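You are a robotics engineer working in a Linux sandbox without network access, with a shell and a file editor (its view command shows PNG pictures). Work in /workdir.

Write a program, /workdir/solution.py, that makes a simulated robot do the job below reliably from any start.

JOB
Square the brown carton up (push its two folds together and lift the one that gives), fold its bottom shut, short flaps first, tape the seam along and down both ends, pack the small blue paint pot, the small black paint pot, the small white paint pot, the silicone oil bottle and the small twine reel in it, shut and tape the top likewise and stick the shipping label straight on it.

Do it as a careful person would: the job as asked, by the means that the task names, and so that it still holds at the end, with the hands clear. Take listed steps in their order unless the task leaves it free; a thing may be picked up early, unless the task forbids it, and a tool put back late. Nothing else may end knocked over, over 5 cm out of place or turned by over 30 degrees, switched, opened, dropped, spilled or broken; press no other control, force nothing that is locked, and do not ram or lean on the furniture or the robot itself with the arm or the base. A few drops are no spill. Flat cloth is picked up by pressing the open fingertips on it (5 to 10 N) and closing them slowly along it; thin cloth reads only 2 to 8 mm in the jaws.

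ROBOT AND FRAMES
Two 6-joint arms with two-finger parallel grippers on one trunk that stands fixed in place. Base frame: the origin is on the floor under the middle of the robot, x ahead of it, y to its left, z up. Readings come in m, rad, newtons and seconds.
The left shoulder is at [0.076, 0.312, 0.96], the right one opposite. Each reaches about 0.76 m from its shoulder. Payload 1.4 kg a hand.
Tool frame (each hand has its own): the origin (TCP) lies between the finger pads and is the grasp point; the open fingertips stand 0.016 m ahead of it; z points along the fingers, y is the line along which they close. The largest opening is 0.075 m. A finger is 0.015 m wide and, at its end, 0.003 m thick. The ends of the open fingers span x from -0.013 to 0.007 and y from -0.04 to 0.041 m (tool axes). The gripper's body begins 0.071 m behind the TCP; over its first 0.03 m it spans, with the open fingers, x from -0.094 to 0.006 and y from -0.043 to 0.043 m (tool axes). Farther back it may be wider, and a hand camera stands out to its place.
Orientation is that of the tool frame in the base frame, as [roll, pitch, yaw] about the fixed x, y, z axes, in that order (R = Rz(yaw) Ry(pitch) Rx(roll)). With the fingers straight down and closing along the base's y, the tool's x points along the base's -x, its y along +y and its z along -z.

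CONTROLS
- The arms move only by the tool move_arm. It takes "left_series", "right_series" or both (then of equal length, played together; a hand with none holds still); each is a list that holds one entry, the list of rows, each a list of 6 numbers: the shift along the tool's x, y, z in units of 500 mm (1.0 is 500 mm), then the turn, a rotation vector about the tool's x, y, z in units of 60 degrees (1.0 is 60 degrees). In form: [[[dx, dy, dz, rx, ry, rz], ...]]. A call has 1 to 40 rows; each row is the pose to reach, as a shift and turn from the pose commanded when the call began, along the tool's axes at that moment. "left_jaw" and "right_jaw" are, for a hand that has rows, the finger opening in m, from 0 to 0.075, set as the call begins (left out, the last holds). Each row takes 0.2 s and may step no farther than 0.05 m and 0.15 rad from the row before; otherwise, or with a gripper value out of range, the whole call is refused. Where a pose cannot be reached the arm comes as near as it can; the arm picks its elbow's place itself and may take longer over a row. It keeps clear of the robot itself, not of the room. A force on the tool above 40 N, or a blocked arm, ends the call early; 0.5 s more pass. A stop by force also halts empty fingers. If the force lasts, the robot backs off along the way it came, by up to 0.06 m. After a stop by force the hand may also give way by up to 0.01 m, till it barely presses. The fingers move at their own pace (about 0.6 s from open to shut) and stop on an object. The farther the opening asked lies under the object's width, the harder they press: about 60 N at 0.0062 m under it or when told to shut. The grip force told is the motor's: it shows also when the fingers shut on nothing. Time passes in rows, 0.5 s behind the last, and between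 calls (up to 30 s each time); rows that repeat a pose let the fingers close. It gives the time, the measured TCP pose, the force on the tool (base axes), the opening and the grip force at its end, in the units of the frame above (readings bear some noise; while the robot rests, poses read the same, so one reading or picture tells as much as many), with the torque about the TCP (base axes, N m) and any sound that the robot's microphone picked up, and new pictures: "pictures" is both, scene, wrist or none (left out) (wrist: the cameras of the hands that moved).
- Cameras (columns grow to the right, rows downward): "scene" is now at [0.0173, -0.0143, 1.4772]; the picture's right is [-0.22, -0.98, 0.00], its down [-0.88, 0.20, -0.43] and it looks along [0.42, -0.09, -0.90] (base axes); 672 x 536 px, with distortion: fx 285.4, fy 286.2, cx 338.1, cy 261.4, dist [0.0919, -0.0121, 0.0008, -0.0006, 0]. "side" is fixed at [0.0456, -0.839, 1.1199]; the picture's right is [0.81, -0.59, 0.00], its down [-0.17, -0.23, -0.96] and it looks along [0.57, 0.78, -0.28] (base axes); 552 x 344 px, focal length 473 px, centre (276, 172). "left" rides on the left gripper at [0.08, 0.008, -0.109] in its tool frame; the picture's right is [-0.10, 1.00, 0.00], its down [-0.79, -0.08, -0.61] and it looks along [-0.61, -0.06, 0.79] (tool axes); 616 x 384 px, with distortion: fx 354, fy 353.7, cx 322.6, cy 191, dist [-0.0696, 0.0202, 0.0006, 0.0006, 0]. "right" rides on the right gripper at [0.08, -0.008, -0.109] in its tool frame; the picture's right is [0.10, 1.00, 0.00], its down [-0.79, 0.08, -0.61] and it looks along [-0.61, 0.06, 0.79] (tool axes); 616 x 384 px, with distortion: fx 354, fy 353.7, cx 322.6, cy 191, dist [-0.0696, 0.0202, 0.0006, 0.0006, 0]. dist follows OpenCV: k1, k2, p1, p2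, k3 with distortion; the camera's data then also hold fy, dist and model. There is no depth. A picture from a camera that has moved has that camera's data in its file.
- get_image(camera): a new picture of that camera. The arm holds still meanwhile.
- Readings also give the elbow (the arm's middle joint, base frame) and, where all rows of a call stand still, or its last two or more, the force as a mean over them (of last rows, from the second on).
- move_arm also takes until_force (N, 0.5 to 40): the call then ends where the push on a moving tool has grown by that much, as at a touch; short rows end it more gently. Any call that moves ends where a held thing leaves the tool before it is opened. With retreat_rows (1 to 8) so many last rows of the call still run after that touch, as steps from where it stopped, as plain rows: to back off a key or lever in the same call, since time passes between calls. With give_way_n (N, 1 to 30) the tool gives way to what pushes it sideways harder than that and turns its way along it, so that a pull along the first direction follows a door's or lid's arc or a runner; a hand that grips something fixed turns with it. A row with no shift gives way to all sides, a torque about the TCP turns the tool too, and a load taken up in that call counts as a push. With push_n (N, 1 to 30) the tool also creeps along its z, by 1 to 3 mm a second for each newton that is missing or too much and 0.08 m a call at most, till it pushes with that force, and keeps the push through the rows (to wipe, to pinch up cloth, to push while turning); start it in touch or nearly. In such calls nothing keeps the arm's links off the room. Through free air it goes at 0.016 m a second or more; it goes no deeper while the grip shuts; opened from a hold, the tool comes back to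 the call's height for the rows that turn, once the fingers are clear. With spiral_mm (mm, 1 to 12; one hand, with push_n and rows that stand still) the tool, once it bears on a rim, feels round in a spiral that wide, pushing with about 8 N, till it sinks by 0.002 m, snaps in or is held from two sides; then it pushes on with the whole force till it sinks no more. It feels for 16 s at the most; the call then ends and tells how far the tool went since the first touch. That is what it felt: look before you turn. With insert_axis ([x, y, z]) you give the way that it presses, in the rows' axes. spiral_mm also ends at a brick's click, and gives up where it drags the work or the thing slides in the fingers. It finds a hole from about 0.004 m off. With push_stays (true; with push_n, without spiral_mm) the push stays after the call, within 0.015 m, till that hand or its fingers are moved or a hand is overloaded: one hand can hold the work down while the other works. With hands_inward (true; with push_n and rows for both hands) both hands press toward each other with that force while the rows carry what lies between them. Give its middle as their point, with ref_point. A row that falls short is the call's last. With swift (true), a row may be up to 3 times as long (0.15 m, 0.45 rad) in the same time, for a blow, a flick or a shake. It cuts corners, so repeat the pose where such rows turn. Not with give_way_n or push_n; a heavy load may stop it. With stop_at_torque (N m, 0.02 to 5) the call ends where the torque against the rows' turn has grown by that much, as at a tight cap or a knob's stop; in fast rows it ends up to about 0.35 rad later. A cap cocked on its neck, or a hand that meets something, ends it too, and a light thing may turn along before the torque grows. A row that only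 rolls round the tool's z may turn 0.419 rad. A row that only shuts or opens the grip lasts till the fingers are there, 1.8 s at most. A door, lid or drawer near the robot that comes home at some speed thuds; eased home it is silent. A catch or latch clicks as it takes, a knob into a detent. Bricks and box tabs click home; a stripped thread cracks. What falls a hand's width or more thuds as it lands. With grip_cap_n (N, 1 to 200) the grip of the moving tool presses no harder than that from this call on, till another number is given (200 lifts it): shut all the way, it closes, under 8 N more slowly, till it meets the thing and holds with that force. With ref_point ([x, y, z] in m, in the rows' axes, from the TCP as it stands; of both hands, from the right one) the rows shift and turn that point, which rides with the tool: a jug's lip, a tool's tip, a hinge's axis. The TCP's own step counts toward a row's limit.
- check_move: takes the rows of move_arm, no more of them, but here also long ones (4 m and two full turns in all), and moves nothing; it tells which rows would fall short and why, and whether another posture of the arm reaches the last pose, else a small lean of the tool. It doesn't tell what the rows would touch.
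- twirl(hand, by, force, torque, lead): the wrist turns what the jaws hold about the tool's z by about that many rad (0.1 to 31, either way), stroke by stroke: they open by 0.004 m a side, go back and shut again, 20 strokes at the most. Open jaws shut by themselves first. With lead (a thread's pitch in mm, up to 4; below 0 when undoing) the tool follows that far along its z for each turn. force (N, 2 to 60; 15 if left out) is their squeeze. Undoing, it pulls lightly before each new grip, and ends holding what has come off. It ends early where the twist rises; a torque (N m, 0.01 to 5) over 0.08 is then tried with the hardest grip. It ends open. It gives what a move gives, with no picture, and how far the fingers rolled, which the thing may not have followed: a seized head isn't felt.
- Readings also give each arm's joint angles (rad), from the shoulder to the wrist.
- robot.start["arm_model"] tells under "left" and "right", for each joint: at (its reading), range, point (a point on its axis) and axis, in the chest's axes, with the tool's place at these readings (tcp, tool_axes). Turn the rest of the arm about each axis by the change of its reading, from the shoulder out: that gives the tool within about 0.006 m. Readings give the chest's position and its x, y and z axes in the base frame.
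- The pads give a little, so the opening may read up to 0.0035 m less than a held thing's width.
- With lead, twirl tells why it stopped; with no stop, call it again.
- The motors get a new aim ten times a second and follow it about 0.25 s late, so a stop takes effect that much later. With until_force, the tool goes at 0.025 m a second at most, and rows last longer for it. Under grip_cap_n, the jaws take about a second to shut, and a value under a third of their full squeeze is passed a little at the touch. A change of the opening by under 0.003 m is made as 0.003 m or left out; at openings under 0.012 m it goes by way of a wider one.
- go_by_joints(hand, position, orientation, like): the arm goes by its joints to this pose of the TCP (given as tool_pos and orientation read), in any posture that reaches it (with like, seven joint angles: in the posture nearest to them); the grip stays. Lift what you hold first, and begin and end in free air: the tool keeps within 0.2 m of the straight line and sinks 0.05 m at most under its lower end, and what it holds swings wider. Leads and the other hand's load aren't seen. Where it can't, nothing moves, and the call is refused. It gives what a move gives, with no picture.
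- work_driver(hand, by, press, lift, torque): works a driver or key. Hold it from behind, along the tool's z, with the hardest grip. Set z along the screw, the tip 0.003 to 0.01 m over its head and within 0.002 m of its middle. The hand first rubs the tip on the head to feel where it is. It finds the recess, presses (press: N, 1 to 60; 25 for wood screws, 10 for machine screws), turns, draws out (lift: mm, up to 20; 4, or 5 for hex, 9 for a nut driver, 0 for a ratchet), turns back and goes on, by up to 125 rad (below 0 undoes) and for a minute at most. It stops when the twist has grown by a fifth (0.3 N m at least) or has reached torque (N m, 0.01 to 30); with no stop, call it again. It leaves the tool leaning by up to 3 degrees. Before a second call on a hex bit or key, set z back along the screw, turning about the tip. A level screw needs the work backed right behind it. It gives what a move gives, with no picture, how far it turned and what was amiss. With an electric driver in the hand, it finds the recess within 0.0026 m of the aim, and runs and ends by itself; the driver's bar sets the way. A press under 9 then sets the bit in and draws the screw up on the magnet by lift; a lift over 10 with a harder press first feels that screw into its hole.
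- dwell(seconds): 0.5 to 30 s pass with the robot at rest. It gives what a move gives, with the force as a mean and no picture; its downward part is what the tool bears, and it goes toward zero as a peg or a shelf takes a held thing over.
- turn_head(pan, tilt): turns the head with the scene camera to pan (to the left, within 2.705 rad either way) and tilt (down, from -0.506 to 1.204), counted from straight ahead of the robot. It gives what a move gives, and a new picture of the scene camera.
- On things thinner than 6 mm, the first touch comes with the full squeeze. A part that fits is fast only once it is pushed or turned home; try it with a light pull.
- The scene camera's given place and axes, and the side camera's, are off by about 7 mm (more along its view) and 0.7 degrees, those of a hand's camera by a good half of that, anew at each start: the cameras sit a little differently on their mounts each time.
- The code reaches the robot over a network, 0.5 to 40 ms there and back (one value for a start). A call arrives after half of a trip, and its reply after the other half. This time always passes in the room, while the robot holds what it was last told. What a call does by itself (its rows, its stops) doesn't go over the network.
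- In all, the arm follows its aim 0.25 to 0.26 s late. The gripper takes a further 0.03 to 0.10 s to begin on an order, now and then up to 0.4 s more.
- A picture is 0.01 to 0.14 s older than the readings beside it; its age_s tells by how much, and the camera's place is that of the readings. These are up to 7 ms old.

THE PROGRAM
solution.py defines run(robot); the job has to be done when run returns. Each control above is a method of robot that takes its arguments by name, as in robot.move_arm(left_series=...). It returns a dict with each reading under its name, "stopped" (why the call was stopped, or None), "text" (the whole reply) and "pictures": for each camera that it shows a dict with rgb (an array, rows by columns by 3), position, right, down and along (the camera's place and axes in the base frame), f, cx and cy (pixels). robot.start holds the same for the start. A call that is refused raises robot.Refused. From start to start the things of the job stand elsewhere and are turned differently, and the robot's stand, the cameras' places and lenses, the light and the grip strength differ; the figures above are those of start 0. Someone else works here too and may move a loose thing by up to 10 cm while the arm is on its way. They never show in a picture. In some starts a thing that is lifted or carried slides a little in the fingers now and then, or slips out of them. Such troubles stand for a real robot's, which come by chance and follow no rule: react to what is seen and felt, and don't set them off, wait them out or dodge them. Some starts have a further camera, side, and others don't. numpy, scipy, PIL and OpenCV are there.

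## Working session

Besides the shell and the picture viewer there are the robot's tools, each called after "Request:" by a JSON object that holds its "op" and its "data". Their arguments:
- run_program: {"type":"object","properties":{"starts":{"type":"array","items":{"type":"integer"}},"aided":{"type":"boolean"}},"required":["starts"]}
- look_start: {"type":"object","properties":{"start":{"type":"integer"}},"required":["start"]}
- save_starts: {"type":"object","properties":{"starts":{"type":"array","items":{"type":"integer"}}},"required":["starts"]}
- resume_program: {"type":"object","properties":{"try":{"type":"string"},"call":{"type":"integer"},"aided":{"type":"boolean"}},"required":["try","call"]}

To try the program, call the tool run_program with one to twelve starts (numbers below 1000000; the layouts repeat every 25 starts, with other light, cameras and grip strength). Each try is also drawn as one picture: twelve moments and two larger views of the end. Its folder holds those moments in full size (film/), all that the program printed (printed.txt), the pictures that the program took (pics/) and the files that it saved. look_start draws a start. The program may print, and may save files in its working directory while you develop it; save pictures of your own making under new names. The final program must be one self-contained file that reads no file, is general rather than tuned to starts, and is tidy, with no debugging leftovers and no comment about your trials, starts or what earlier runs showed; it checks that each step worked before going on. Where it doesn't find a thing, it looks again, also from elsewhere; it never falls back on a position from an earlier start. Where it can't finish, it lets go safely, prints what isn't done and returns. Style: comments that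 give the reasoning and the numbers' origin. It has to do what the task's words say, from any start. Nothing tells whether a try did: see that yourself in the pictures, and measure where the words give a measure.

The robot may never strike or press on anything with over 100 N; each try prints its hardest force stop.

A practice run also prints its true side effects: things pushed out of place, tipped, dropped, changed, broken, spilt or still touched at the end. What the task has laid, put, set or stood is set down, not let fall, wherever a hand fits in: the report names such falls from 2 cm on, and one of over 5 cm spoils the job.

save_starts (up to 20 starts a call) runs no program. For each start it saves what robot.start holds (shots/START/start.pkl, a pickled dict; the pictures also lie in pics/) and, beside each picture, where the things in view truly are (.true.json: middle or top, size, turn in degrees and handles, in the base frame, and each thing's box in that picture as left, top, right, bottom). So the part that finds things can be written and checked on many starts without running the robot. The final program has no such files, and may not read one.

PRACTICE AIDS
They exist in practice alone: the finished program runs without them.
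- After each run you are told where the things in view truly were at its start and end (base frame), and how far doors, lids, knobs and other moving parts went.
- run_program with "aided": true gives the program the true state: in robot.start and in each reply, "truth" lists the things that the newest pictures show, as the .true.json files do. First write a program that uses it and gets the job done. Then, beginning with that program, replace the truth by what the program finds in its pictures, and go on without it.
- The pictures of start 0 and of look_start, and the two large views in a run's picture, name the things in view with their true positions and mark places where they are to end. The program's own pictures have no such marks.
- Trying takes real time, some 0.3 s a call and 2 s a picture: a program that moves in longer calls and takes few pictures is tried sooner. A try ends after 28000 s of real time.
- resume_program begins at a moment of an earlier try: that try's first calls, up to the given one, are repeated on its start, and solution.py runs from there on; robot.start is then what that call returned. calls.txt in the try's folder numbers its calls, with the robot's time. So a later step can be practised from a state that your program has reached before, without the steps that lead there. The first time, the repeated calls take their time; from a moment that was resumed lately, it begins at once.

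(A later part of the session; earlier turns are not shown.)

```bash
cd /workdir && sed -n 780,1114p src/p5_job.py
```

```text
        def way_in():
            # In between the flaps, then aside while still above what is packed. There the hand
            # stands upright for a while, so that the fingers' backs pass the left flap's edge.
            return [holding(0, 0.195), holding(0, 0.14), holding(0.4, 0.1, 9), holding(0.7, 0.075, 9),
                    holding(0.9, 0.04), holding(1, 0.008), holding(1, -0.001)]

        self.approach(lambda near: self.locate_carton(near, [self.left]) if near else carton.pose,
                      lambda: arm.travel(way_in()[0], self.clutter(item), margin=0.015))
        self.feel_item(arm)
        arm.lead(way_in(), 5)
        trace('in', carton.pose)  #dev
        self.feel_item(arm)
        if arm.pose[2, 3] > way_in()[-1][2, 3] + 0.018:
            raise Trouble(f"the {item.name} does not come down on the carton's floor")
        self.let_go_item(arm, item.held + 0.014)
        del self.items[item]
        arm.go(*way_in()[-3::-1], step=0.02)
        self.park()

    # ----- The label -----

    def take_label(self):
        """Pinch the end that stands out from the feeder, and peel the label off upward."""
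        arm = self.left

        def locate(near):
            self.feeder = self.track('label', feeder, self.feeder, range(-30, 31, 15)).pose
            return self.feeder

        def pinch(x, z=0.0):
            # The free end curls up by as much as 20 mm.
            return self.feeder @ frame([x, 0, 0.01 + z], aim(0, 78, 90))

        self.approach(locate, lambda: arm.travel(pinch(-0.12, 0.025), self.clutter(), 0.055, 0.015))
        # The fingertips take 7 mm of it, and more after a miss; the feeder begins 17 mm before them.
        depth = -0.061 + 0.004 * self.misses
        arm.lead([pinch(x) for x in (-0.1, -0.1, -0.075, depth, depth)])
        trace('at', self.feeder)  #dev
        arm.grip(0, FULL_GRIP)
        arm.go(pinch(depth - 0.005, 0.02), pinch(-0.09, 0.045), pinch(-0.15, 0.085), step=0.01)
        trace('peeled', self.feeder)  #dev
        picture = self.eye.scene()
        far_end = app(self.feeder, cuboid(np.arange(0.03, 0.055, 0.005), np.arange(-0.03, 0.031, 0.005), [0]))
        print('   on feeder', picture.at(picture.layer('white'), picture.project(far_end)).mean().round(2))  #dev
        if picture.at(picture.layer('white'), picture.project(far_end)).mean() > 0.4:
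            raise Trouble('the label is still on its feeder')
        arm.load = Load([0, 0, 0.07, 0.05], 0.01)

    def stick_label(self):
        """The left hand lays it along the seam; the right fingertips hold it, then dab it down."""
        left, right, carton = self.left, self.right, self.carton

        def laying(y, z):
            return touching(carton.point(LABEL_ASIDE, y, CARD + z), carton.aim(-90, 70, 90))

        def dabbing(y, z):
            return touching(carton.point(LABEL_ASIDE, y, CARD + z), carton.aim(90, 15))

        def dab(y):
            right.lead([dabbing(y, 0.018)])
            right.go(dabbing(y, 0), push=-7 * UP, step=0.01)

        if not left.load.weight:
            self.place_carton(self.home)
            self.take_label()
        self.approach(lambda near: self.locate_carton(near, [right]),
                      lambda: left.travel(laying(0.04, 0.11), self.clutter()))
        # Its free end hangs down, touches first and sticks; the hand gives way as the rest comes down.
        left.lead([laying(y, z) for y, z in ((0.03, 0.08), (0.03, 0.06), (0.036, 0.04), (0.04, 0.025), (0.04, 0.015))], 5)
        trace('laid', carton.pose)  #dev
        right.travel(dabbing(-0.035, 0.04), self.clutter(), 0.035, 0.015)
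        dab(-0.035)
        trace('held', carton.pose)  #dev
        left.load = Load()
        left.grip(0.006)
        left.go(*[laying(0.04 + out, 0.015 + out / 5) for out in (0.015, 0.03, 0.06)], step=0.005)
        left.go(laying(0.14, 0.08))
        self.park(left)
        for y in (-0.035, -0.012, 0.012, 0.035):
            if y > -0.03:
                dab(y)
            right.go(dabbing(y, 0.025))
        self.park()
        trace('end', carton.pose)  #dev

    def check_label(self):
        top = self.locate_carton() @ frame([LABEL_ASIDE, 0, UPRIGHT + CARD], Rz(90))
        off = inv(top) @ self.find('label', label, top, (0.06, 0.06), (-20, 0, 20)).pose
        print('   label', (off[:2, 3] * 1000).round(), round(yaw_of(off), 1))  #dev
        if abs(yaw_of(off)) > 8 or abs(off[0, 3]) > HALF_LENGTH - 0.057 or abs(off[1, 3]) > 0.02:
            raise Trouble('the label does not lie straight on the top')

    # ----- Turning the shut carton -----

    def wring(self, goal, by):
        """Squeeze two facing walls, bring the carton to the goal's place and turn it clockwise.

        The squeeze runs from the left hand to the right one. They reach from where it points ahead
        to where it points to the right, so one stroke turns the carton by about a quarter.
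        """
        left, right, carton = self.left, self.right, self.carton

        def hands(place, heading, out=0.0, up=0.0):
            half = (HALF_WIDTH, HALF_LENGTH)[quarters % 2]
            M = frame(place + UP * (carton.rim - 0.03 + up), Rz(heading))
            # The fingertips stand 8 mm to either side, so that the squeeze helps the turn.
            aside = 0.008 * np.clip(by / 30, -1, 1)
            near, far = app(M, [[-half - 0.004 - out, 0.015 + aside, 0], [half + 0.006 + out, 0.015 - aside, 0.01]])
            # Upright, the right hand can follow a quarter turn; leaning, both stay clear of open flaps.
            if by > 45:
                # The left one faces the near wall more squarely, as far as the trunk leaves it room.
                share, swing = np.interp(heading, [-100, 30], [0, 1]), np.interp(place[0], [0.43, 0.46], [0, 8])
                return (touching(near, aim(-68 + swing * share, 52 + 10 * share, 90)),
                        touching(far, aim(heading, 0), HEEL))
            return touching(near, aim(-68, 48, -90)), touching(far, aim(50, 45, 90))

        def start():
            return carton.pose[:3, 3], yaw_of(carton.pose @ frame(R=Rz(-90 * quarters)))

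        def hover():
            # The left hand has the narrower way, so it goes first.
            left.travel(hands(*start(), 0.035)[0], self.clutter(), 0, 0.015)
            right.travel(hands(*start(), 0.028, 0.05)[1], self.clutter(), 0, 0.015)

        quarters = round((yaw_of(carton.pose) - by / 2 + (45 if by > 45 else 80)) / 90)
        self.approach(self.locate_carton, hover)
        (place, heading), end = start(), goal[:3, 3]
        self.rig.lead([hands(place, heading, out) for out in (0.028, 0.015)])
        # First along the squeeze, which cannot slip; the carton turns a tenth less than the hands.
        line = Rz(heading)[:, 0]
        halfway = place + line * (line @ (end - place))
        way = [(place, heading)] + [(halfway + (end - halfway) * share, heading - 1.1 * by * share)
                                    for share in np.linspace(0, 1, 2 + int(abs(by) / 10))]
        targets = {left: [], right: []}
        for place, heading in way:
            for arm, pose, part in zip(self.rig.arms, hands(place, heading), (TIP, HEEL)):
                targets[arm].append(arm.target(pose, -5 * arm.side * Rz(heading)[:, 0], part))
        self.rig.play(targets, 0.013)
        trace('wrung', goal)  #dev
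        carton.pose = frame(end, Rz(-by) @ carton.pose[:3, :3])
        away = [hands(end, heading, out, up) for out, up in ((0, 0), (0.025, 0), (0.03, 0.06))]
        self.rig.play({arm: [arm.target(pair[k]) for pair in away] for k, arm in enumerate(self.rig.arms)}, 0.02)

    def drag(self, goal):
        """Draw the carton by its upright right flap, and turn it by up to 30 degrees."""
        arm, carton = self.right, self.carton
        end = frame(goal[:3, 3], Rz(np.clip(wrapped(yaw_of(inv(carton.pose) @ goal), 180), -30, 30)) @ carton.pose[:3, :3])

        def pinching(way, place, up=0.0):
            flap = place @ inv(carton.pose) @ carton.flap(RIGHT, carton.flaps[RIGHT])
            return frame(app(flap, [0, 0, FLAP - 0.018 + up]), flap[:3, :3] @ Rx(way[0]) @ aim(0, 0, way[1]))

        way = arm.choose(itertools.product(range(-50, 51, 10), (-90, 90)),
                         lambda way: [pinching(way, carton.pose, up) for up in (0, 0.06)],
                         carton.plates(carton.pose, carton.square, *carton.flaps)[:3 * RIGHT], 0.06,
                         cost=lambda way: abs(way[0]) / 1000 - arm.choose([end], lambda end: [pinching(way, end)])[1])[0]
        if VERBOSE: print('   drag', way, np.round(arm.chosen, 3))  #dev
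        self.hover_over(arm, lambda: pinching(way, carton.pose, 0.02), 0.06)
        arm.lead([pinching(way, carton.pose, up) for up in (0.025, 0)], 4)
        if not 0.001 < arm.grip(0, FULL_GRIP) < 0.006:
            raise Trouble('the fingers missed the flap')
        arm.go(pinching(way, end), step=0.015)
        arm.lead([pinching(way, end)], 4)
        arm.grip(0.06)
        arm.go(pinching(way, end, 0.06), step=0.02)
        carton.pose = end

    def place_carton(self, goal, near_enough=0.022):
        for strokes in itertools.count():
            self.locate_carton()
            carton = self.carton
            by = (yaw_of(carton.pose) - yaw_of(goal) + 45) % 360 - 45
            # The same tolerance holds for the middle and for what the turn does 0.15 m from it.
            if max(apart(carton.pose, goal), 0.15 * np.radians(abs(by))) < near_enough:
                return
            if strokes == 5:
                raise Trouble('the carton does not get to its place')
            if carton.rim == BOTTOM_UP and carton.flaps.max() < 70:
                # Till a short flap braces it, the carton shears when it is squeezed.
                self.drag(goal)
            else:
                # Across the robot's view the carton is longer, and the left hand needs room before it.
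                farther = max(0.015, 0.45 - goal[0, 3]) if by > 110 else 0
                self.wring(moved(goal, [farther, 0, 0]), by if by < 110 else 93)
            self.park()

    def turn_round(self):
        self.place_carton(self.home @ frame(R=Rz(180)))
        self.carton.pose = self.carton.pose @ frame(R=Rz(180))

    def lay_down(self):
        """Tip the carton over its far edge on to its side, between the fingertips of both hands."""
        carton, arms = self.carton, self.rig.arms
        self.place_carton(self.home)
        # Where that edge is and how far the carton is tipped. The fingertips cannot bear its whole
        # weight, so the edge stays on the bench. It is drawn near first, or it would end out of reach.
        way = ((HALF_WIDTH, 0), (0.06, 10), (0.03, 18), (0.005, 25), (0.005, 38), (0.005, 52), (0.005, 66),
               (0.003, 76), (-0.025, 88))

        def poses(arm, lean, out=0.0):
            heading, pitch, roll = lean
            # On the wall, 32 mm from its near edge and 30 mm from its lower one. The hands turn half as far.
            pinch = [-0.123, -arm.side * (HALF_LENGTH + 0.004 + out), 0.108]
            return [touching(app(carton.pose, Ry(angle) @ pinch + [x, 0, -0.003]),
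                             carton.pose[:3, :3] @ Ry(pitch + angle / 2) @ aim(heading, 90, roll)) for x, angle in way]

        def lean(arm):
            # The hand stays out of the carton's swing. The right one meets the wall at a slant, with
            # one corner of a fingertip, about which the carton can turn without walking off.
            swing = block(carton.pose, 0.34, 2 * HALF_LENGTH, 0.3)
            leans = (((40, 45, 50), (10, 20), (0, 30)) if arm is self.right else
                     (range(-65, -39, 5), (10, 20, 30), range(-90, 91, 30)))
            return arm.choose(itertools.product(*leans),
                              lambda lean: poses(arm, lean)[::2] + poses(arm, lean, 0.035)[:1],
                              [BENCH, swing, *self.clutter('carton')], behind=-0.025,
                              cost=lambda lean: (lean[0] + lean[1]) / 400)[0]

        leans = {arm: lean(arm) for arm in arms}
        print('   flip', *leans.values(), np.round(self.left.chosen, 3), np.round(self.right.chosen, 3))  #dev

        def hover():
            for arm in arms:
                arm.travel(poses(arm, leans[arm], 0.035)[0], self.clutter(), 0)

        self.approach(self.locate_carton, hover)
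        self.rig.lead([[poses(arm, leans[arm], out)[0] for arm in arms] for out in (0.035, 0.015, 0.005)])
        across, ahead = carton.pose[:3, 1], {arm: ZERO for arm in arms}
        for pair in zip(*[poses(arm, leans[arm]) for arm in arms]):
            # 9 N of squeeze still let it turn between the fingertips.
            self.rig.play({arm: [arm.target(moved(pose, ahead[arm]), 9 * arm.side * across)]
                           for arm, pose in zip(arms, pair)}, 0.013)
            # The joints' friction keeps a hand up to 25 mm behind; it is led by that, but not pressed down.
            for arm, pose in zip(arms, pair):
                miss = app(arm.pose, TIP) - app(pose, TIP)
                ahead[arm] = (ahead[arm] - miss + across * (across @ miss)).clip([-0.02, -0.02, -0.012], 0.025)
            trace('flip', carton.pose)  #dev
        self.rig.play({arm: [arm.target(moved(poses(arm, leans[arm], out)[-1], UP * up))
                             for out, up in ((0, 0), (0.035, 0), (0.035, 0.03))] for arm in arms}, 0.015)

    def turn_over(self):
        self.far_flaps, self.turning = SHUT, True
        if self.carton is not None and self.carton.rim == BOTTOM_UP:
            self.lay_down()
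            self.see_which_way_up()
        if self.carton is None:
            self.stand_up()
            self.see_which_way_up()
        if self.carton is None or self.carton.rim != UPRIGHT:
            raise Trouble('the carton has not come upright')
        self.turning = False

    def steps(self):
        def shut(end):
            return [(f'fold the {end} flaps', self.fold_flaps),
                    (f'tape the first half of the {end} seam', self.tape_half),
                    (f'turn the carton round for the rest of the {end} seam', self.turn_round),
                    (f'tape the second half of the {end} seam', self.tape_half)]

        return [('find the things', self.survey), ('make room', self.make_room),
                ('square the carton up', self.square_up), ('stand it up', self.set_up),
                *shut('bottom'), ('turn the carton over', self.turn_over),
                *[(f'pack the {item.name}', lambda item=item: self.pack(item)) for item in ITEMS],
                *shut('top'), ('stick the label on', self.stick_label),
                ('get the label straight', self.check_label), ('put the tape gun back', self.put_gun_back)]

    # ----- When a step does not come off -----

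    def back_off(self, arm):
        """Take the strain off a hand, and draw it away from what it works on."""
        self.rig.play({arm: [arm.angles + arm.give(arm.angles)]})
        if arm.load.weight:
            arm.go(moved(arm.pose, UP * np.clip(TABLE + 0.25 - arm.pose[2, 3], 0.02, 0.2)), step=0.02)
        elif apart(arm.pose, PARKED[arm.name]) > 0.06:
            if arm.squeeze > 0.7 and arm.opening > 0.001:
                arm.grip(min(arm.opening + 0.025, 0.075))
            arm.go(moved(arm.pose @ frame([0, 0, -0.04]), UP * 0.02), step=0.015)

    def let_go(self):
        """Bring the hands clear, and set down the gun or an item that they still hold."""
        def put_away(arm):
            if arm is self.right and self.grip is not None:
                if arm.opening > HANDLE[0]:
                    self.put_gun(self.gun)
                arm.load, self.grip = Load(), None
            elif self.in_hand and arm.load.weight:
                if arm.opening > self.in_hand.held / 2:
                    self.set_down(arm, self.taken_at)
                arm.load, self.in_hand = Load(), None

        for move, arm in itertools.product((self.back_off, put_away, self.park), (self.right, self.left)):
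            try:
                move(arm)
            except Trouble as why:
                print(f'While letting go: {why}.')

    def take_stock(self):
        """After a mishap the carton may stand or lie in another way than is thought."""
        if self.edge is None:
            return
        self.park()
        if self.turning:
            self.see_which_way_up()
        elif self.carton is None:
            self.see_open_carton()
        if self.carton is not None:
            self.see_flaps()

    def attempt(self, name, step):
        """Each step begins by looking at how things are, so it can simply be done again."""
        for self.misses in range(TRIES):
            try:
                if self.misses:
                    self.take_stock()
                step()
                return True
            except Trouble as why:
                print(f'Could not {name}: {why}.')
                print('FAILED', D.n, [f'{f.name}:{f.lineno}' for f in traceback.extract_tb(why.__traceback__)][1:])  #dev
                if not RETRY: return False  #dev
                self.let_go()
        return False


def run(robot):
    job = Job(robot)
    steps = job.steps()
    for done, (name, step) in enumerate(steps):
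        if not job.attempt(name, step):
            left_over = steps[done:-1]
            if job.gun_rest is not None and not job.attempt(*steps[-1]):
                left_over.append(steps[-1])
            print('Not done: ' + '; '.join(name for name, _ in left_over) + '.')
            return
    print('The job is done.')
```

```bash
cd /workdir && cat /tmp/g1.py; cat t0.py; cat s.sh; cat g.sh; ls runs/136_start104 | head -80; ls runs/136_start104/pics | tail -20
```

```text
exec(open('t0.py').read())
import json,re,time
from PIL import Image
def pic(j,f):
    c=json.load(open(f[:-4]+'.json')); c['rgb']=np.array(Image.open(f).convert('RGB')); p=Picture(c); p.pose=p.told@twist(j.eye.errors['scene']); p.bench=j.eye.bench['scene']; return p
def last(r): return sorted(glob.glob(f'runs/{r}/pics/*_scene.png'),key=lambda f:int(re.search(r'(\d+)_\w+\.png',f)[1]))
if __name__=='__main__':
  PL=np.array([[0.04,-0.015,-0.028],[0.04,0.03,-0.028],[0.14,0.045,-0.028],[0.235,-0.022,-0.028],[0.23,-0.042,-0.028]])
  over=rigid([(cuboid((-0.06, 0.07), (-0.011, 0.011), (-0.0135, 0.0135)), 'red'),
             (np.r_[drum(0.012, -0.026, 0.026, ROLLER), drum(0.012, -0.026, 0.026, [0.18, 0, 0])], None),
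             (drum(0.053, -0.0245, 0.0245, ROLL), 'tape'), (drum(0.0355, -0.024,-0.023, ROLL), 'red'),(PL,None)])
  ims=[]
  for r,ck,corners in (('123_start35','ck0532.pkl',[(165,143),(235,178),(75,228),(87,352),(113,352),(158,275)]),('123_start45','ck0349.pkl',[(250,117),(328,125),(233,217),(300,300),(340,315),(330,230)])):
    j=load(f'{r}/{ck}'); f=last(r)[-1]; p=pic(j,f); t=time.time()
    s=search(p,over,frame([0.42,-0.66,TABLE+GUN_HEIGHT],Rx(180)),(0.16,0.16),range(0,360,20))
    print(r,s.pose[:3,3].round(3),round(yaw_of(s.pose)),round(s.share,2),round(s.score,2),s.doubt.round(4),round(time.time()-t,1))
    c=json.load(open(f[:-4]+'.json')); P=np.array([0.34,-0.64,0.77] if '35' in r else [0.33,-0.62,0.77])
    d=P-np.array(c['position']); z=d@c['along']; u=c['cx']+c['f']*(d@c['right'])/z; v=c['cy']+c['f']*(d@c['down'])/z; k=300/(c['f']*0.2/z)
    px=(np.array(corners,float)-300)/k+[u,v]; K=np.array([[c['f'],0,c['cx']],[0,c.get('fy',c['f']),c['cy']],[0,0,1]])
    n=cv2.undistortPoints(px[:,None],K,np.array(c['dist'],float))[:,0]; ray=np.c_[n,np.ones(len(n))]@p.pose[:3,:3].T
    W=p.pose[:3,3]+ray*((TABLE+GUN_HEIGHT+0.026-p.pose[2,3])/ray[:,2:]); print((app(inv(s.pose),W)*1000).round())
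    im=cv2.resize(p.rgb[...,::-1].copy(),None,fx=5,fy=5)
    for pts,col in over(s.pose): cv2.polylines(im,[cv2.convexHull(((p.project(pts)+0.5)*5).astype(np.int32))],True,(0,255,0) if col else (255,0,255))
    q=(p.project(app(s.pose,GUN_MIDDLE))*5).astype(int); ims.append(im[q[1]-250:q[1]+250,q[0]-250:q[0]+250])
  cv2.imwrite('v/m.png',np.hstack(ims))
import sys,pickle,numpy as np,glob
S={'__name__':'sol'}; exec(compile(open('/workdir/solution.py').read(),'solution.py','exec'),S); globals().update({k:v for k,v in S.items() if k[0]!='_'}); unpack_=S['unpack_']
class Fake:
    class Refused(Exception): pass
    start=pickle.load(open('/workdir/shots/0/start.pkl','rb'))
def load(f):
    j=Job(Fake); c=pickle.load(open(glob.glob('/workdir/runs/'+f)[0],'rb'))
    for o,s in zip(parts_(j),c['state']): o.__dict__.update(unpack_(s))
    D.job=j; return j
#!/bin/bash
# summary of the last n runs
for R in $(ls -d runs/* | tail -${1:-4}); do echo "# $R $(grep '^==' $R/out.txt | tail -1 | cut -c1-70)"; grep "Could not\|FAILED\|While\|GAVE\|Error\|STOP\|heard.*\(thud\|clat\|crack\)\|^   label\|SHORT\|File" $R/out.txt | cut -c1-${W:-170} | head -${N:-14}; done
#!/bin/bash
# g.sh run from to : log between call numbers
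awk -v a=$2 -v b=$3 '{n=($1=="=="||$1=="ck"||$1=="FAILED")?$2:$1; if(n~/^[0-9]+$/) c=n+0; if(c>=a&&c<=b) print}' runs/$1*/out.txt | grep -v "^ *ck \|${X:-zzzz}" | sed 's/np.float64//g; s/\([0-9]\)\.\([] ]\)/\1\2/g; s/  */ /g; s/\[ /[/g; s/ \]/]/g; s/see carton/C/' | cut -c1-${W:-200}
calls.txt
ck0037.pkl
ck0057.pkl
ck0102.pkl
ck0121.pkl
ck0172.pkl
ck0217.pkl
ck0278.pkl
ck0279.pkl
ck0375.pkl
ck0399.pkl
ck0400.pkl
ck0469.pkl
ck0521.pkl
ck0564.pkl
ck0589.pkl
ck0614.pkl
ck0639.pkl
ck0664.pkl
ck0717.pkl
ck0772.pkl
ck0792.pkl
ck0793.pkl
ck0886.pkl
ck0910.pkl
ck0911.pkl
film
film.png
o0004_001.jpg
o0037_002.jpg
o0037_003.jpg
o0037_004.jpg
o0037_005.jpg
o0037_006.jpg
o0037_007.jpg
o0037_008.jpg
o0039_009.jpg
o0040_010.jpg
o0042_011.jpg
o0057_012.jpg
o0058_013.jpg
o0059_014.jpg
o0061_015.jpg
o0068_016.jpg
o0069_017.jpg
o0071_018.jpg
o0078_019.jpg
o0079_020.jpg
o0082_021.jpg
o0102_022.jpg
o0103_023.jpg
o0105_024.jpg
o0121_025.jpg
o0121_026.jpg
o0122_027.jpg
o0123_028.jpg
o0125_029.jpg
o0139_030.jpg
o0141_031.jpg
o0172_032.jpg
o0173_033.jpg
o0174_034.jpg
o0176_035.jpg
o0188_036.jpg
o0190_037.jpg
o0217_038.jpg
o0218_039.jpg
o0219_040.jpg
o0221_041.jpg
o0229_042.jpg
o0247_043.jpg
o0257_044.jpg
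o0278_045.jpg
o0279_046.jpg
o0280_047.jpg
o0281_048.jpg
o0284_049.jpg
o0291_050.jpg
o0292_051.jpg
o0294_052.jpg
982_scene.json
982_scene.png
983_scene.json
983_scene.png
984_scene.json
984_scene.png
986_right.json
986_right.png
987_scene.json
987_scene.png
989_scene.json
989_scene.png
990_scene.json
990_scene.png
991_scene.json
991_scene.png
992_scene.json
992_scene.png
993_scene.json
993_scene.png
```

```bash
cd /workdir && sed -n 1,330p src/p1_arm.py
```

```text
"""Square up a flat carton, shut and tape its bottom, pack it, shut and tape its top and label it.

The file has four parts: geometry, the arms, the cameras, and the job.
Lengths are in m and forces in N; joint angles are in rad, all other angles in degrees.
"""
import itertools
import re

import cv2
import numpy as np
from scipy.ndimage import map_coordinates
from scipy.optimize import least_squares
from scipy.sparse.csgraph import dijkstra
from scipy.spatial.distance import cdist
from scipy.spatial.transform import Rotation


class Trouble(Exception):
    """A step did not come off."""


# ---------------------------------------------------------------------------------------------
# Geometry
# ---------------------------------------------------------------------------------------------

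ZERO = np.zeros(3)
UP = np.array([0.0, 0.0, 1.0])
CORNERS = np.array(list(itertools.product((-1.0, 1.0), repeat=3)))
TABLE = 0.74  # height of the bench


def unit(v):
    return np.asarray(v, float) / np.linalg.norm(v)


def turn(axis, degrees):
    c, s = np.cos(np.radians(degrees)), np.sin(np.radians(degrees))
    i, j = (axis + 1) % 3, (axis + 2) % 3
    R = np.eye(3)
    R[i, i], R[i, j], R[j, i], R[j, j] = c, -s, s, c
    return R


def Rx(degrees):
    return turn(0, degrees)


def Ry(degrees):
    return turn(1, degrees)


def Rz(degrees):
    return turn(2, degrees)


def axes(z, x):
    """The rotation with this z axis whose x axis comes nearest to x."""
    z = unit(z)
    y = unit(np.cross(z, x))
    return np.c_[np.cross(y, z), y, z]


def frame(origin=ZERO, R=None):
    M = np.eye(4)
    M[:3, 3] = origin
    if R is not None:
        M[:3, :3] = R
    return M


def on_table(x, y, yaw=0.0):
    return frame([x, y, TABLE], Rz(yaw))


def inv(M):
    return frame(-M[:3, :3].T @ M[:3, 3], M[:3, :3].T)


def app(M, points):
    """Points given in the frame M, in the frame that M is given in."""
    return np.asarray(points, float) @ M[:3, :3].T + M[:3, 3]


def moved(M, shift):
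    return frame(M[:3, 3] + shift, M[:3, :3])


def twist(x):
    """The frame of a shift and a rotation vector."""
    return frame(x[:3], Rotation.from_rotvec(x[3:]).as_matrix())


def turn_between(A, B):
    return Rotation.from_matrix(A[:3, :3].T @ B[:3, :3]).as_rotvec()


def apart(A, B):
    return np.linalg.norm(A[:3, 3] - B[:3, 3])


def blend(A, B, u):
    R = A[:3, :3] @ Rotation.from_rotvec(turn_between(A, B) * u).as_matrix()
    return frame(A[:3, 3] * (1 - u) + B[:3, 3] * u, R)


def yaw_of(M):
    return np.degrees(np.arctan2(M[1, 0], M[0, 0]))


def wrapped(degrees, period=360):
    return (degrees + period / 2) % period - period / 2


class Box:
    """A cuboid round the origin of a frame."""

    def __init__(self, M, size):
        self.frame, self.half = M, np.asarray(size, float) / 2

    def corners(self):
        return app(self.frame, CORNERS * self.half)

    def distance(self, points):
        beyond = np.abs(app(inv(self.frame), points)) - self.half
        return np.linalg.norm(beyond.clip(0), axis=-1) + beyond.max(-1).clip(None, 0)


def block(foot, x, y, height):
    """A box that stands on the origin of a frame."""
    return Box(foot @ frame(UP * height / 2), [x, y, height])


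def distance(points, boxes):
    return np.min([np.ones(points.shape[:-1])] + [box.distance(points) for box in boxes], axis=0)


# ---------------------------------------------------------------------------------------------
# The arms
# ---------------------------------------------------------------------------------------------

# Links and ranges as robot.start["arm_model"] gives them, without the joint that stays locked.
SHOULDER = np.array([0.06, 0.3, 0.96])
SHOULDER_OUT, UPPER_ARM, FOREARM, FOREARM_BEND, WRIST = 0.02, 0.264, 0.25224, 0.2402, 0.074
TOOL = np.array([0.044, 0.0, 0.166])
# The elbow's range begins 0.2 rad past the stretched arm, where the arm would lose its reach.
LOW = np.array([-2.583, -1.536, FOREARM_BEND + 0.2, -1.536, 0.035, -2.059])
HIGH = np.array([3.019, 2.059, 3.054, 1.536, 3.107, 2.059])

# Each joint is a servo spring (N m/rad) with dry friction (N m). Its gear bends too (rad/N m),
# which the motor's reading does not show.
SERVO = np.array([80.0, 80.0, 80.0, 10.0, 10.0, 10.0])
FRICTION = np.array([0.27, 0.9, 0.65, 0.07, 0.055, 0.065])
GEAR = np.array([0.001, 0.001, 0.001, 0.015, 0.015, 0.015])
GIVE = 1 / SERVO + GEAR
HAND_WEIGHT, HAND_MIDDLE = 10.0, np.array([-0.038, 0.0, -0.115])

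# Places on the hand, in tool axes: the middle of the fingertips, and their camera-side corner.
TIP = np.array([-0.003, 0.0, 0.016])
HEEL = np.array([0.006, 0.0, 0.016])
# A finger is a wedge: z along it, how far its back reaches along -x, and its thickness.
FINGER = np.array([(0.016, -0.012, 0.003), (0.008, -0.017, 0.005), (0.0, -0.022, 0.007),
                   (-0.01, -0.03, 0.01), (-0.02, -0.038, 0.012), (-0.03, -0.048, 0.015),
                   (-0.04, -0.058, 0.018), (-0.05, -0.075, 0.023), (-0.058, -0.097, 0.028),
                   (-0.071, -0.097, 0.028)])
HAND_BODY = np.array(
    [(x, y, z) for x in (-0.088, -0.057, -0.025, 0.006) for y in (-0.043, 0, 0.043)
     for z in (-0.073, -0.087)]
    + [(-0.044 + 0.03 * np.cos(a), 0.03 * np.sin(a), z) for a in np.arange(8) * np.pi / 4
       for z in (-0.105, -0.125, -0.145)]
    + [(-0.095, y, -0.108) for y in (-0.015, 0.015)])
HAND_CAMERA = np.array(
    [(x, 0, -0.112) for x in (0.01, 0.035, 0.06)]
    + [(0.086 + x, y, -0.117 + z) for x, z in ((0.017, 0), (-0.017, 0), (0, 0.017), (0, -0.017))
       for y in (-0.02, 0.02)])
# Balls (x, y, z, radius) that hold the hand, and the radii of those along the links.
HAND_BALLS = np.array([(-0.005, 0, -0.01, 0.03), (-0.04, 0, -0.07, 0.06), (-0.044, 0, -0.12, 0.045),
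                       (0.03, 0, -0.112, 0.025), (0.086, 0, -0.117, 0.03)])
LINK_RADII = np.array([0.036, 0.036, 0.045, 0.035, 0.05, 0.05, 0.05, 0.05, 0.055, 0.055])
TRUNK = [Box(frame([0, 0, 0.5]), [0.316, 0.75, 0.73]), Box(frame([0, 0, 0.945]), [0.18, 0.82, 0.15]),
         Box(frame([0, 0, 1.25]), [0.14, 0.16, 0.6])]
BENCH = Box(frame([0.72, 0, TABLE - 0.1]), [1.0, 2.0, 0.2])
# About how far the hand moves for one rad of each joint.
LEVERS = np.array([0.45, 0.4, 0.35, 0.25, 0.2, 0.12])
DICE = np.random.default_rng(0)


def aim(heading, tilt, roll=0.0):
    """Fingers that lean by tilt from straight down toward a heading; roll 0: camera underneath."""
    return Rz(heading) @ Ry(-tilt) @ np.diag([-1.0, 1.0, -1.0]) @ Rz(roll)


def touching(point, R, part=TIP):
    """The tool pose that puts this part of the hand on the point."""
    return frame(point - R @ part, R)


def finger_points(opening, side):
    return np.array([(x, side * (opening / 2 + y), z) for z, back, thick in FINGER
                     for x in np.linspace(back, HEEL[0], 2 + int(-back / 0.025))
                     for y in (0, thick)])


def hand_points(opening):
    return np.r_[finger_points(opening, 1), finger_points(opening, -1), HAND_BODY, HAND_CAMERA]


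class Load:
    """What a hand carries: balls that hold it, its weight and its middle, in tool axes."""

    def __init__(self, balls=(), weight=0.0, middle=ZERO):
        self.balls, self.weight, self.middle = np.reshape(balls, (-1, 4)), weight, middle


class Posture:
    """An arm's links for rows of joint angles; side is 1 for the right arm and -1 for the left."""

    def __init__(self, side, angles):
        q = np.atleast_2d(angles)
        out = np.c_[np.cos(q[:, 0]), side * np.sin(q[:, 0]), np.zeros(len(q))]
        across = np.c_[-out[:, 1], out[:, 0], out[:, 2]]

        def link(drop):
            return np.sin(drop)[:, None] * out + np.cos(drop)[:, None] * UP

        base = np.tile(SHOULDER * [1, -side, 1], (len(q), 1))
        shoulder = base + SHOULDER_OUT * out
        elbow = shoulder + UPPER_ARM * link(q[:, 1])
        wrist = elbow + FOREARM * link(q[:, 1] + q[:, 2] - FOREARM_BEND)
        drop = q[:, 1:4].sum(1)
        ahead, under = link(drop), link(drop + np.pi / 2)
        palm = wrist + WRIST * ahead
        hand = Rotation.from_euler('XZ', side * np.c_[q[:, 4] - np.pi / 2, q[:, 5]]).as_matrix()
        self.tools = np.tile(np.eye(4), (len(q), 1, 1))
        self.tools[:, :3, :3] = R = np.stack([under, across, ahead], 2) @ hand
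        self.tools[:, :3, 3] = palm + R @ TOOL
        self.pivots = np.stack([base, shoulder, elbow, wrist, palm, palm], 1)
        self.axes = np.stack([side * UP + 0 * out, across, across, across, side * under,
                              side * R[:, :, 2]], 1)
        self.links = np.stack(
            [palm, palm - 0.05 * under, wrist, wrist - 0.04 * under + 0.03 * ahead]
            + [elbow + (wrist - elbow) * u for u in (0, 0.25, 0.5, 0.75)]
            + [shoulder + (elbow - shoulder) * u for u in (0.33, 0.66)], 1)

    def carry(self, points):
        """Points in tool axes, in the base frame."""
        return np.atleast_2d(points) @ self.tools[:, :3, :3].transpose(0, 2, 1) + self.tools[:, None, :3, 3]

    def levers(self, part):
        """How that part of the hand moves with each joint; times a force: the joints' torques."""
        return np.cross(self.axes, self.carry(part) - self.pivots)

    def sag(self):
        return GEAR * -HAND_WEIGHT * self.levers(HAND_MIDDLE)[..., 2]


def angles_for(side, tools):
    """Joint angles for tool poses; the elbow comes out overstretched where they lie too far."""
    tools = np.reshape(tools, (-1, 4, 4))
    R = tools[:, :3, :3]
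    palm = tools[:, :3, 3] - R @ TOOL - SHOULDER * [1, -side, 1]
    swing = np.arctan2(palm[:, 1], palm[:, 0])
    out = np.c_[np.cos(swing), np.sin(swing), 0 * swing]
    across = np.cross(UP, out)
    drop = np.arctan2((R[:, :, 2] * out).sum(1), R[:, 2, 2]) % (2 * np.pi)
    ahead = np.sin(drop)[:, None] * out + np.cos(drop)[:, None] * UP
    wrist = palm - SHOULDER_OUT * out - WRIST * ahead
    bend = ((wrist ** 2).sum(1) - UPPER_ARM ** 2 - FOREARM ** 2) / (2 * UPPER_ARM * FOREARM)
    bend = np.arccos(bend.clip(-1, 1)) - (bend - 1).clip(0)
    upper = (np.arctan2((wrist * out).sum(1), wrist[:, 2])
             - np.arctan2(FOREARM * np.sin(bend), UPPER_ARM + FOREARM * np.cos(bend)))
    hand = np.stack([np.cross(across, ahead), across, ahead], 1) @ R
    return np.c_[side * swing, upper, bend + FOREARM_BEND, drop - upper - bend - FOREARM_BEND,
                 np.pi / 2 + side * np.arctan2(-hand[:, 1, 2], hand[:, 2, 2]),
                 side * np.arctan2(-hand[:, 0, 1], hand[:, 0, 0])]


def spare(angles):
    """How far the joints stay from the ends of their ranges."""
    return np.minimum(angles - LOW, HIGH - angles).min(-1)


def find_route(start, goal, room, margin):
    """Way points in joint space along which room(angles) keeps the margin, or None.

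    Near an end that has less room the margin is asked to grow only slowly. Detours come from a
    random roadmap whose edges are checked when a shortest path first uses them.
    """
    ends = np.array([start, goal])
    at_ends = np.minimum(room(ends), margin) - 0.002

    def free(Q):
        return room(Q) >= np.minimum(margin, (at_ends + 0.15 * cdist(Q * LEVERS, ends * LEVERS)).min(1))

    def open_between(a, b):
        return free(np.linspace(a, b, 2 + int(np.linalg.norm((a - b) * LEVERS) / 0.012))).all()

    if open_between(start, goal):
        return [goal]
    for spread in (0.08, 0.14, 0.2):
        Q = start + DICE.uniform(-0.2, 1.2, (300, 1)).clip(0, 1) * (goal - start)
        Q += DICE.normal(size=Q.shape) * DICE.uniform(0.2, 1, (300, 1)) * spread / LEVERS.clip(0.3)
        Q = Q.clip(LOW + 0.08, HIGH - 0.08)
        Q = np.r_[ends, Q[free(Q)][:120]]
        lengths, checked = cdist(Q * LEVERS, Q * LEVERS) ** 1.3, set()
        for _ in range(400):
            cost, onward = dijkstra(lengths, indices=1, return_predecessors=True)
            if np.isinf(cost[0]):
                break
            way = [0]
            while way[-1] != 1:
                way.append(onward[way[-1]])
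            for i, j in zip(way, way[1:]):
                if (i, j) not in checked and not open_between(Q[i], Q[j]):
                    lengths[i, j] = lengths[j, i] = 0
                    break
                checked.add((i, j))
            else:
                return list(Q[way[1:]])
    return None


class Arm:
    """One arm. Poses given to it and read from it are true ones, angles are the motors'."""

    def __init__(self, rig, name):
        self.rig, self.name, self.side = rig, name, 1 if name == 'right' else -1
        self.zero = np.zeros(6)  # true minus read joint angles, from the calibration
        self.load = Load()
        self.read(rig.robot.start)
        self.sent = self.reading
```

```bash
cd /workdir && sed -n 330,570p src/p1_arm.py
```

```text
        self.sent = self.reading

    def read(self, reply):
        R = Rotation.from_euler('xyz', reply[self.name + '_orientation']).as_matrix()
        self.reading = frame(reply[self.name + '_tool_pos'], R)
        self.opening, self.squeeze = reply[self.name + '_opening'], reply[self.name + '_finger_force']
        self.joints = list(reply[self.name + '_joint angles'])

    @property
    def other(self):
        return self.rig.left if self.side > 0 else self.rig.right

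    @property
    def ordered(self):
        return angles_for(self.side, self.sent)[0]

    @property
    def angles(self):
        """The motors' angles, less what the servos' pull bends the gears."""
        read = angles_for(self.side, self.reading)[0]
        return read - GEAR * SERVO * (self.ordered - read)

    @property
    def pose(self):
        return self.posture(self.angles).tools[0]

    def posture(self, angles):
        return Posture(self.side, angles + self.zero + Posture(self.side, angles + self.zero).sag())

    def solve(self, poses):
        true = angles_for(self.side, poses)
        return true - self.zero - Posture(self.side, true).sag()

    def heading(self, point):
        """The direction from the shoulder to a point."""
        return np.degrees(np.arctan2(point[1] + self.side * SHOULDER[1], point[0] - SHOULDER[0]))

    def give(self, angles, push=ZERO, part=TIP):
        """How far the joints give under the load and when the part pushes with that force."""
        at = Posture(self.side, angles)
        return GIVE * (at.levers(part)[0] @ push + at.levers(self.load.middle)[0, :, 2] * self.load.weight)

    def target(self, pose, push=ZERO, part=TIP, lag=0.0):
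        """The angles to order for a pose. Out of range the part keeps its place and the hand leans."""
        q = self.solve(pose)[0]
        ahead = lag + self.give(q.clip(LOW, HIGH), push, part)
        # An arm that trails its order by 0.1 m is taken for blocked.
        ahead *= min(1, 0.08 / (np.linalg.norm(ahead @ Posture(self.side, q).levers(ZERO)[0]) + 1e-6))
        low, high = LOW + 0.03 - ahead.clip(None, 0), HIGH - 0.03 - ahead.clip(0)
        if ((q < low) | (q > high)).any():
            def miss(angles):
                tool = self.posture(angles).tools[0]
                return np.r_[app(tool, part) - app(pose, part), 0.02 * turn_between(pose, tool)]

            best = least_squares(miss, q.clip(low + 0.01, high - 0.01), bounds=(low, high), gtol=1e-9)
            if np.linalg.norm(best.fun) > 0.015:
                raise Trouble(f'the {self.name} hand cannot reach {pose[:3, 3].round(2)}')
            q = best.x
        return q + ahead

    def lag(self, cap, push=ZERO, part=TIP):
        """How far the joints trail the order, scaled down to what a force of cap newtons would do."""
        q = self.angles
        lag = self.ordered - q - self.give(q, push, part)
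        force = np.linalg.lstsq(Posture(self.side, q).levers(TIP)[0] * GIVE[:, None], lag, rcond=None)[0]
        return lag * min(1.0, cap / (np.linalg.norm(force) + 1e-6))

    def balls(self, loaded=True):
        """Balls that hold the arm as it stands, and its load."""
        at = self.posture(self.angles)
        hand = np.r_[HAND_BALLS, self.load.balls] if loaded else HAND_BALLS
        return np.c_[np.r_[at.carry(hand[:, :3])[0], at.links[0]], np.r_[hand[:, 3], LINK_RADII]]

    def room(self, angles, boxes, opening=0.0, balls=None, behind=0.02):
        """For each row of angles the least distance from the boxes, the balls and the trunk.

        Only the parts of the fingers count whose z lies under behind.
        """
        at, hand = Posture(self.side, angles + self.zero), hand_points(opening)
        hand = np.r_[np.c_[hand, np.zeros(len(hand))][hand[:, 2] < behind], self.load.balls]
        points = np.concatenate([at.carry(hand[:, :3]), at.links], 1)
        gaps = distance(points, boxes)
        if balls is not None:
            between = cdist(points.reshape(-1, 3), balls[:, :3]) - balls[:, 3]
            gaps = np.minimum(gaps, between.min(1).reshape(gaps.shape))
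        # The last five balls lie on the upper arm and the elbow, which belong next to the trunk.
        gaps[:, :-5] = np.minimum(gaps[:, :-5], distance(points[:, :-5], TRUNK))
        return (gaps - np.r_[hand[:, 3], LINK_RADII]).min(1)

    def choose(self, options, poses_of, boxes=(), opening=0.0, behind=0.02, cost=lambda option: 0.0):
        """The option whose poses the arm takes best, and its merit less the option's cost.

        The merit is 0 with 0.12 rad to spare in the joints and 15 mm of room, and falls below that.
        """
        options = list(options)
        q = self.solve([poses_of(option) for option in options])
        joints = spare(q).reshape(len(options), -1).min(1)
        room = self.room(q.clip(LOW, HIGH), boxes, opening, behind=behind).reshape(len(options), -1).min(1)
        merits = 1.5 * (joints - 0.12).clip(None, 0) + 12 * (room - 0.015).clip(None, 0)
        merits -= [cost(option) for option in options]
        self.chosen = joints[merits.argmax()], room[merits.argmax()]  #dev
        return options[merits.argmax()], merits.max()

    def go(self, *poses, push=ZERO, part=TIP, **options):
        """Move along straight lines through the poses."""
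        last, way = self.pose, []
        for pose in poses:
            pieces = 1 + int(apart(last, pose) / 0.04)
            way += [self.target(blend(last, pose, (i + 1) / pieces), push, part) for i in range(pieces)]
            last = pose
        self.rig.play({self: way}, **options)

    def lead(self, poses, cap=8.0, push=ZERO, part=TIP, jaw=None, step=0.02):
        """Bring the hand to each pose in turn, ordering it ahead by what it trails (up to cap N)."""
        for pose in poses:
            self.rig.play({self: [self.target(pose, push, part, self.lag(cap, push, part))]}, step, jaw)

    def travel(self, pose, boxes, jaw=None, margin=0.02):
        """Move to a pose through free air, round the boxes and the other arm."""
        if not self.load.weight and self.squeeze > 5 and self.opening > 0.001:
            self.grip(0.06)  # they have caught something by mistake
        for _ in range(4):
            if self.room(self.angles[None], boxes, self.opening)[0] < 0:
                self.go(moved(self.pose, UP * 0.03))
        opening, balls = max(self.opening, jaw or 0.0), self.other.balls()
        goal = self.target(pose)
        # Where only a narrow way is open, it is taken slowly.
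        for margin, step in ((margin, 0.045), (0.005, 0.02)):
            way = find_route(self.angles.clip(LOW, HIGH), goal - self.give(goal),
                             lambda Q: self.room(Q, [BENCH, *boxes], opening, balls), margin)
            if way is not None:
                return self.rig.play({self: [q + self.give(q) for q in way]}, step, jaw)
            print('    NARROW', D.n, self.name)  #dev
        raise Trouble(f'the {self.name} arm finds no way to {pose[:3, 3].round(2)}')

    def grip(self, jaw, force=None):
        """Set the fingers and wait for them; a force caps this and all later grips."""
        cap = {} if force is None else {'grip_cap_n': force}
        self.rig.play({self: [self.ordered] * 4}, jaw=jaw, **cap)
        return self.opening


class Rig:
    """The robot: its two arms, and the calls that move them."""

    def __init__(self, robot):
        self.robot = robot
        self.left, self.right = Arm(self, 'left'), Arm(self, 'right')
        self.arms = self.left, self.right
        self.heard = ''  #dev

    def call(self, control, **arguments):
        try:
            reply = getattr(self.robot, control)(**arguments)
        except self.robot.Refused as why:
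            raise Trouble(f'{control} was refused: {why}') from why
        if 'left_tool_pos' in reply:
            for arm in self.arms:
                arm.read(reply)
        self.heard += str(reply.get('heard') or '')  #dev
        return reply

    def play(self, ways, step=0.03, jaw=None, patience=2, brushes=0, **options):
        """Move arms through equally many way points (angles), in rows of at most step metres."""
        rows = {arm: [arm.ordered] for arm in ways}
        for points in zip(*ways.values()):
            goals = {arm: q.clip(LOW + 0.005, HIGH - 0.005) for arm, q in zip(ways, points)}
            count = 1
            for arm, goal in goals.items():
                tools = Posture(arm.side, np.linspace(rows[arm][-1], goal, 11)).tools
                for A, B in zip(tools, tools[1:]):
                    # A row may turn 0.15 rad; short rows turn less in proportion.
                    turned = np.linalg.norm(turn_between(A, B)) / min(0.135, 6 * step)
                    count = max(count, int(np.ceil(10 * max(apart(A, B) / step, turned))))
            for arm, goal in goals.items():
                rows[arm] += list(np.linspace(rows[arm][-1], goal, count + 1)[1:])
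        idle = {arm: [arm.ordered] for arm in self.arms if arm not in ways}
        for first in range(1, len(rows[arm]), 40):
            stopped = self.send({arm: Q[first:first + 40] for arm, Q in rows.items()}, jaw, options)
            if not stopped:
                continue
            # Fingers that only brush past a flap count as having held it and lost it.
            brushed = 'left the tool' in stopped and not any(arm.load.weight for arm in ways)
            row = re.search(r'row (\d+)', stopped)
            if not row or not (brushed and brushes < 30 or 'short by' in stopped and patience):
                raise Trouble(f'a move ended early: {stopped}')
            if brushed and idle:
                self.play(idle)
            if brushed and idle and brushes % 5 == 4:
                jaw = min(arm.opening + 0.004, 0.075)  # a flap that is cocked between them stops every row
            rest = {arm: Q[first + int(row[1]) - brushed:] for arm, Q in rows.items()}
            if rest[arm]:
                self.play(rest, step, jaw, patience - (not brushed), brushes + brushed, **options)
            return

    def send(self, rows, jaw, options):
        """One call of move_arm. Returns why it ended early, or None."""
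        arguments = dict(options)
        tools = {arm: [arm.sent, *Posture(arm.side, Q).tools] for arm, Q in rows.items()}
        for arm in rows:
            arguments[arm.name + '_series'] = [[
                np.r_[app(inv(arm.sent), M[:3, 3]) / 0.5, turn_between(arm.sent, M) / (np.pi / 3)].tolist()
                for M in tools[arm][1:]]]
            if jaw is not None:
                arguments[arm.name + '_jaw'] = float(jaw)
        reply = self.call('move_arm', **arguments)
        if reply['stopped']:
            # After a stop of either arm, the rows of both count from where the hands are.
            for arm in self.arms:
                arm.sent = arm.reading
            print('    STOP' if 'left the tool' not in reply['stopped'] else '    lost', D.n, [a.name for a in rows], reply['stopped'][:90] if 'left the tool' not in reply['stopped'] else '')  #dev
            return reply['stopped']
        short = {arm: re.search(r'row (\d+).*short by ([\d.]+) m and ([\d.]+) rad', str(text))
                 for arm in rows for key, text in reply.items() if key.startswith(arm.name + ' hand')}
        short = {arm: found for arm, found in short.items() if found}
        for arm in rows:
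            # A row that falls short is the call's last, for both arms.
            last = min([int(found[1]) for found in short.values()] + [len(rows[arm])])
            before, arm.sent = tools[arm][last - 1:last + 1]
            if arm in short:
                missing = max(float(short[arm][2]) / (apart(before, arm.sent) + 0.002),
                              float(short[arm][3]) / (np.linalg.norm(turn_between(before, arm.sent)) + 0.02))
                self.order_anew(arm, blend(arm.sent, before, min(1.5 * missing, 1)))
        return next((found[0] for found in short.values()), None)

    def order_anew(self, arm, tool):
        """The robot does not tell where it aims after a row fell short, so it is given a pose outright."""
        arm.sent = tool
        try:
            self.call('go_by_joints', hand=arm.name, position=tool[:3, 3].tolist(), like=arm.joints,
                      orientation=Rotation.from_matrix(tool[:3, :3]).as_euler('xyz').tolist())
        except Trouble as why:
            print(f'The {arm.name} arm may aim some millimetres off: {why}.')

    def lead(self, pairs, cap=6.0, step=0.02):
        """Arm.lead for both hands at once, through pairs of poses (left, right)."""
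        for pair in pairs:
            self.play({arm: [arm.target(pose, lag=arm.lag(cap))] for arm, pose in zip(self.arms, pair)}, step)
```

```bash
cd /workdir && for r in 104 113 121; do echo "## $r"; grep -n "FAILED\|Could not\|While" runs/136_start$r/out.txt | cut -c1-150 | head -8; ls runs/136_start$r/pics/*_scene.png | tail -12 | xargs -n1 basename | tr '\n' ' '; echo; done; ls runs | tail -14; du -sh runs
```

```text
## 104
361:Could not tape the second half of the top seam: a move ended early: stopped in row 32 (right hand): the held thing left the tool; the commanded po
362:FAILED 933 ['tape_half:2143', 'travel:461', 'play:515']
378:Could not tape the second half of the top seam: the fingers missed the gun's handle.
379:FAILED 969 ['tape_half:2135', 'move_gun:1719', 'carry_gun:1659', 'take_gun:1424']
393:Could not tape the second half of the top seam: the fingers missed the gun's handle.
394:FAILED 1001 ['tape_half:2135', 'move_gun:1719', 'carry_gun:1659', 'take_gun:1424']
405:Could not tape the second half of the top seam: the fingers missed the gun's handle.
406:FAILED 1025 ['tape_half:2135', 'move_gun:1719', 'carry_gun:1659', 'take_gun:1424']
979_scene.png 980_scene.png 981_scene.png 982_scene.png 983_scene.png 984_scene.png 987_scene.png 989_scene.png 990_scene.png 991_scene.png 992_scene.png 993_scene.png 
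## 113
225:Could not pack the black paint pot: the fingers missed the black paint pot.
226:FAILED 560 ['<lambda>:2543', 'pack:2273', 'take_item:2221']
247:Could not pack the black paint pot: the fingers missed the black paint pot.
248:FAILED 599 ['<lambda>:2543', 'pack:2273', 'take_item:2221']
374:Could not tape the first half of the top seam: a move ended early: stopped in row 9 (right hand): the held thing left the tool; the commanded pose
375:FAILED 928 ['tape_half:2141', 'take_gun:1427', 'go:440', 'play:515']
382:Could not tape the first half of the top seam: the tape gun is not to be seen.
383:FAILED 946 ['tape_half:2135', 'move_gun:1711', 'locate_gun:1406', 'find:1248']
981_scene.png 982_scene.png 986_scene.png 987_scene.png 988_scene.png 989_scene.png 990_scene.png 991_scene.png 992_scene.png 995_scene.png 996_scene.png 997_scene.png 
## 121
127:Could not tape the first half of the bottom seam: a move ended early: stopped in row 8 (right hand): the held thing left the tool; the commanded p
128:FAILED 314 ['tape_half:2143', 'travel:461', 'play:515']
135:Could not tape the first half of the bottom seam: the tape gun is not to be seen.
136:FAILED 333 ['tape_half:2135', 'move_gun:1711', 'locate_gun:1406', 'find:1248']
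143:Could not tape the first half of the bottom seam: the tape gun is not to be seen.
144:FAILED 348 ['tape_half:2135', 'move_gun:1711', 'locate_gun:1406', 'find:1248']
152:Could not tape the first half of the bottom seam: the tape gun is not to be seen.
153:FAILED 367 ['tape_half:2135', 'move_gun:1711', 'locate_gun:1406', 'find:1248']
376_scene.png 377_scene.png 384_scene.png 385_scene.png 386_scene.png 390_scene.png 391_scene.png 392_scene.png 393_scene.png 394_scene.png 395_scene.png 396_scene.png 
134_start35
135_start59
136_start104
136_start105
136_start106
136_start107
136_start108
136_start112
136_start113
136_start114
136_start115
136_start116
136_start121
136_start122
11G	runs
```

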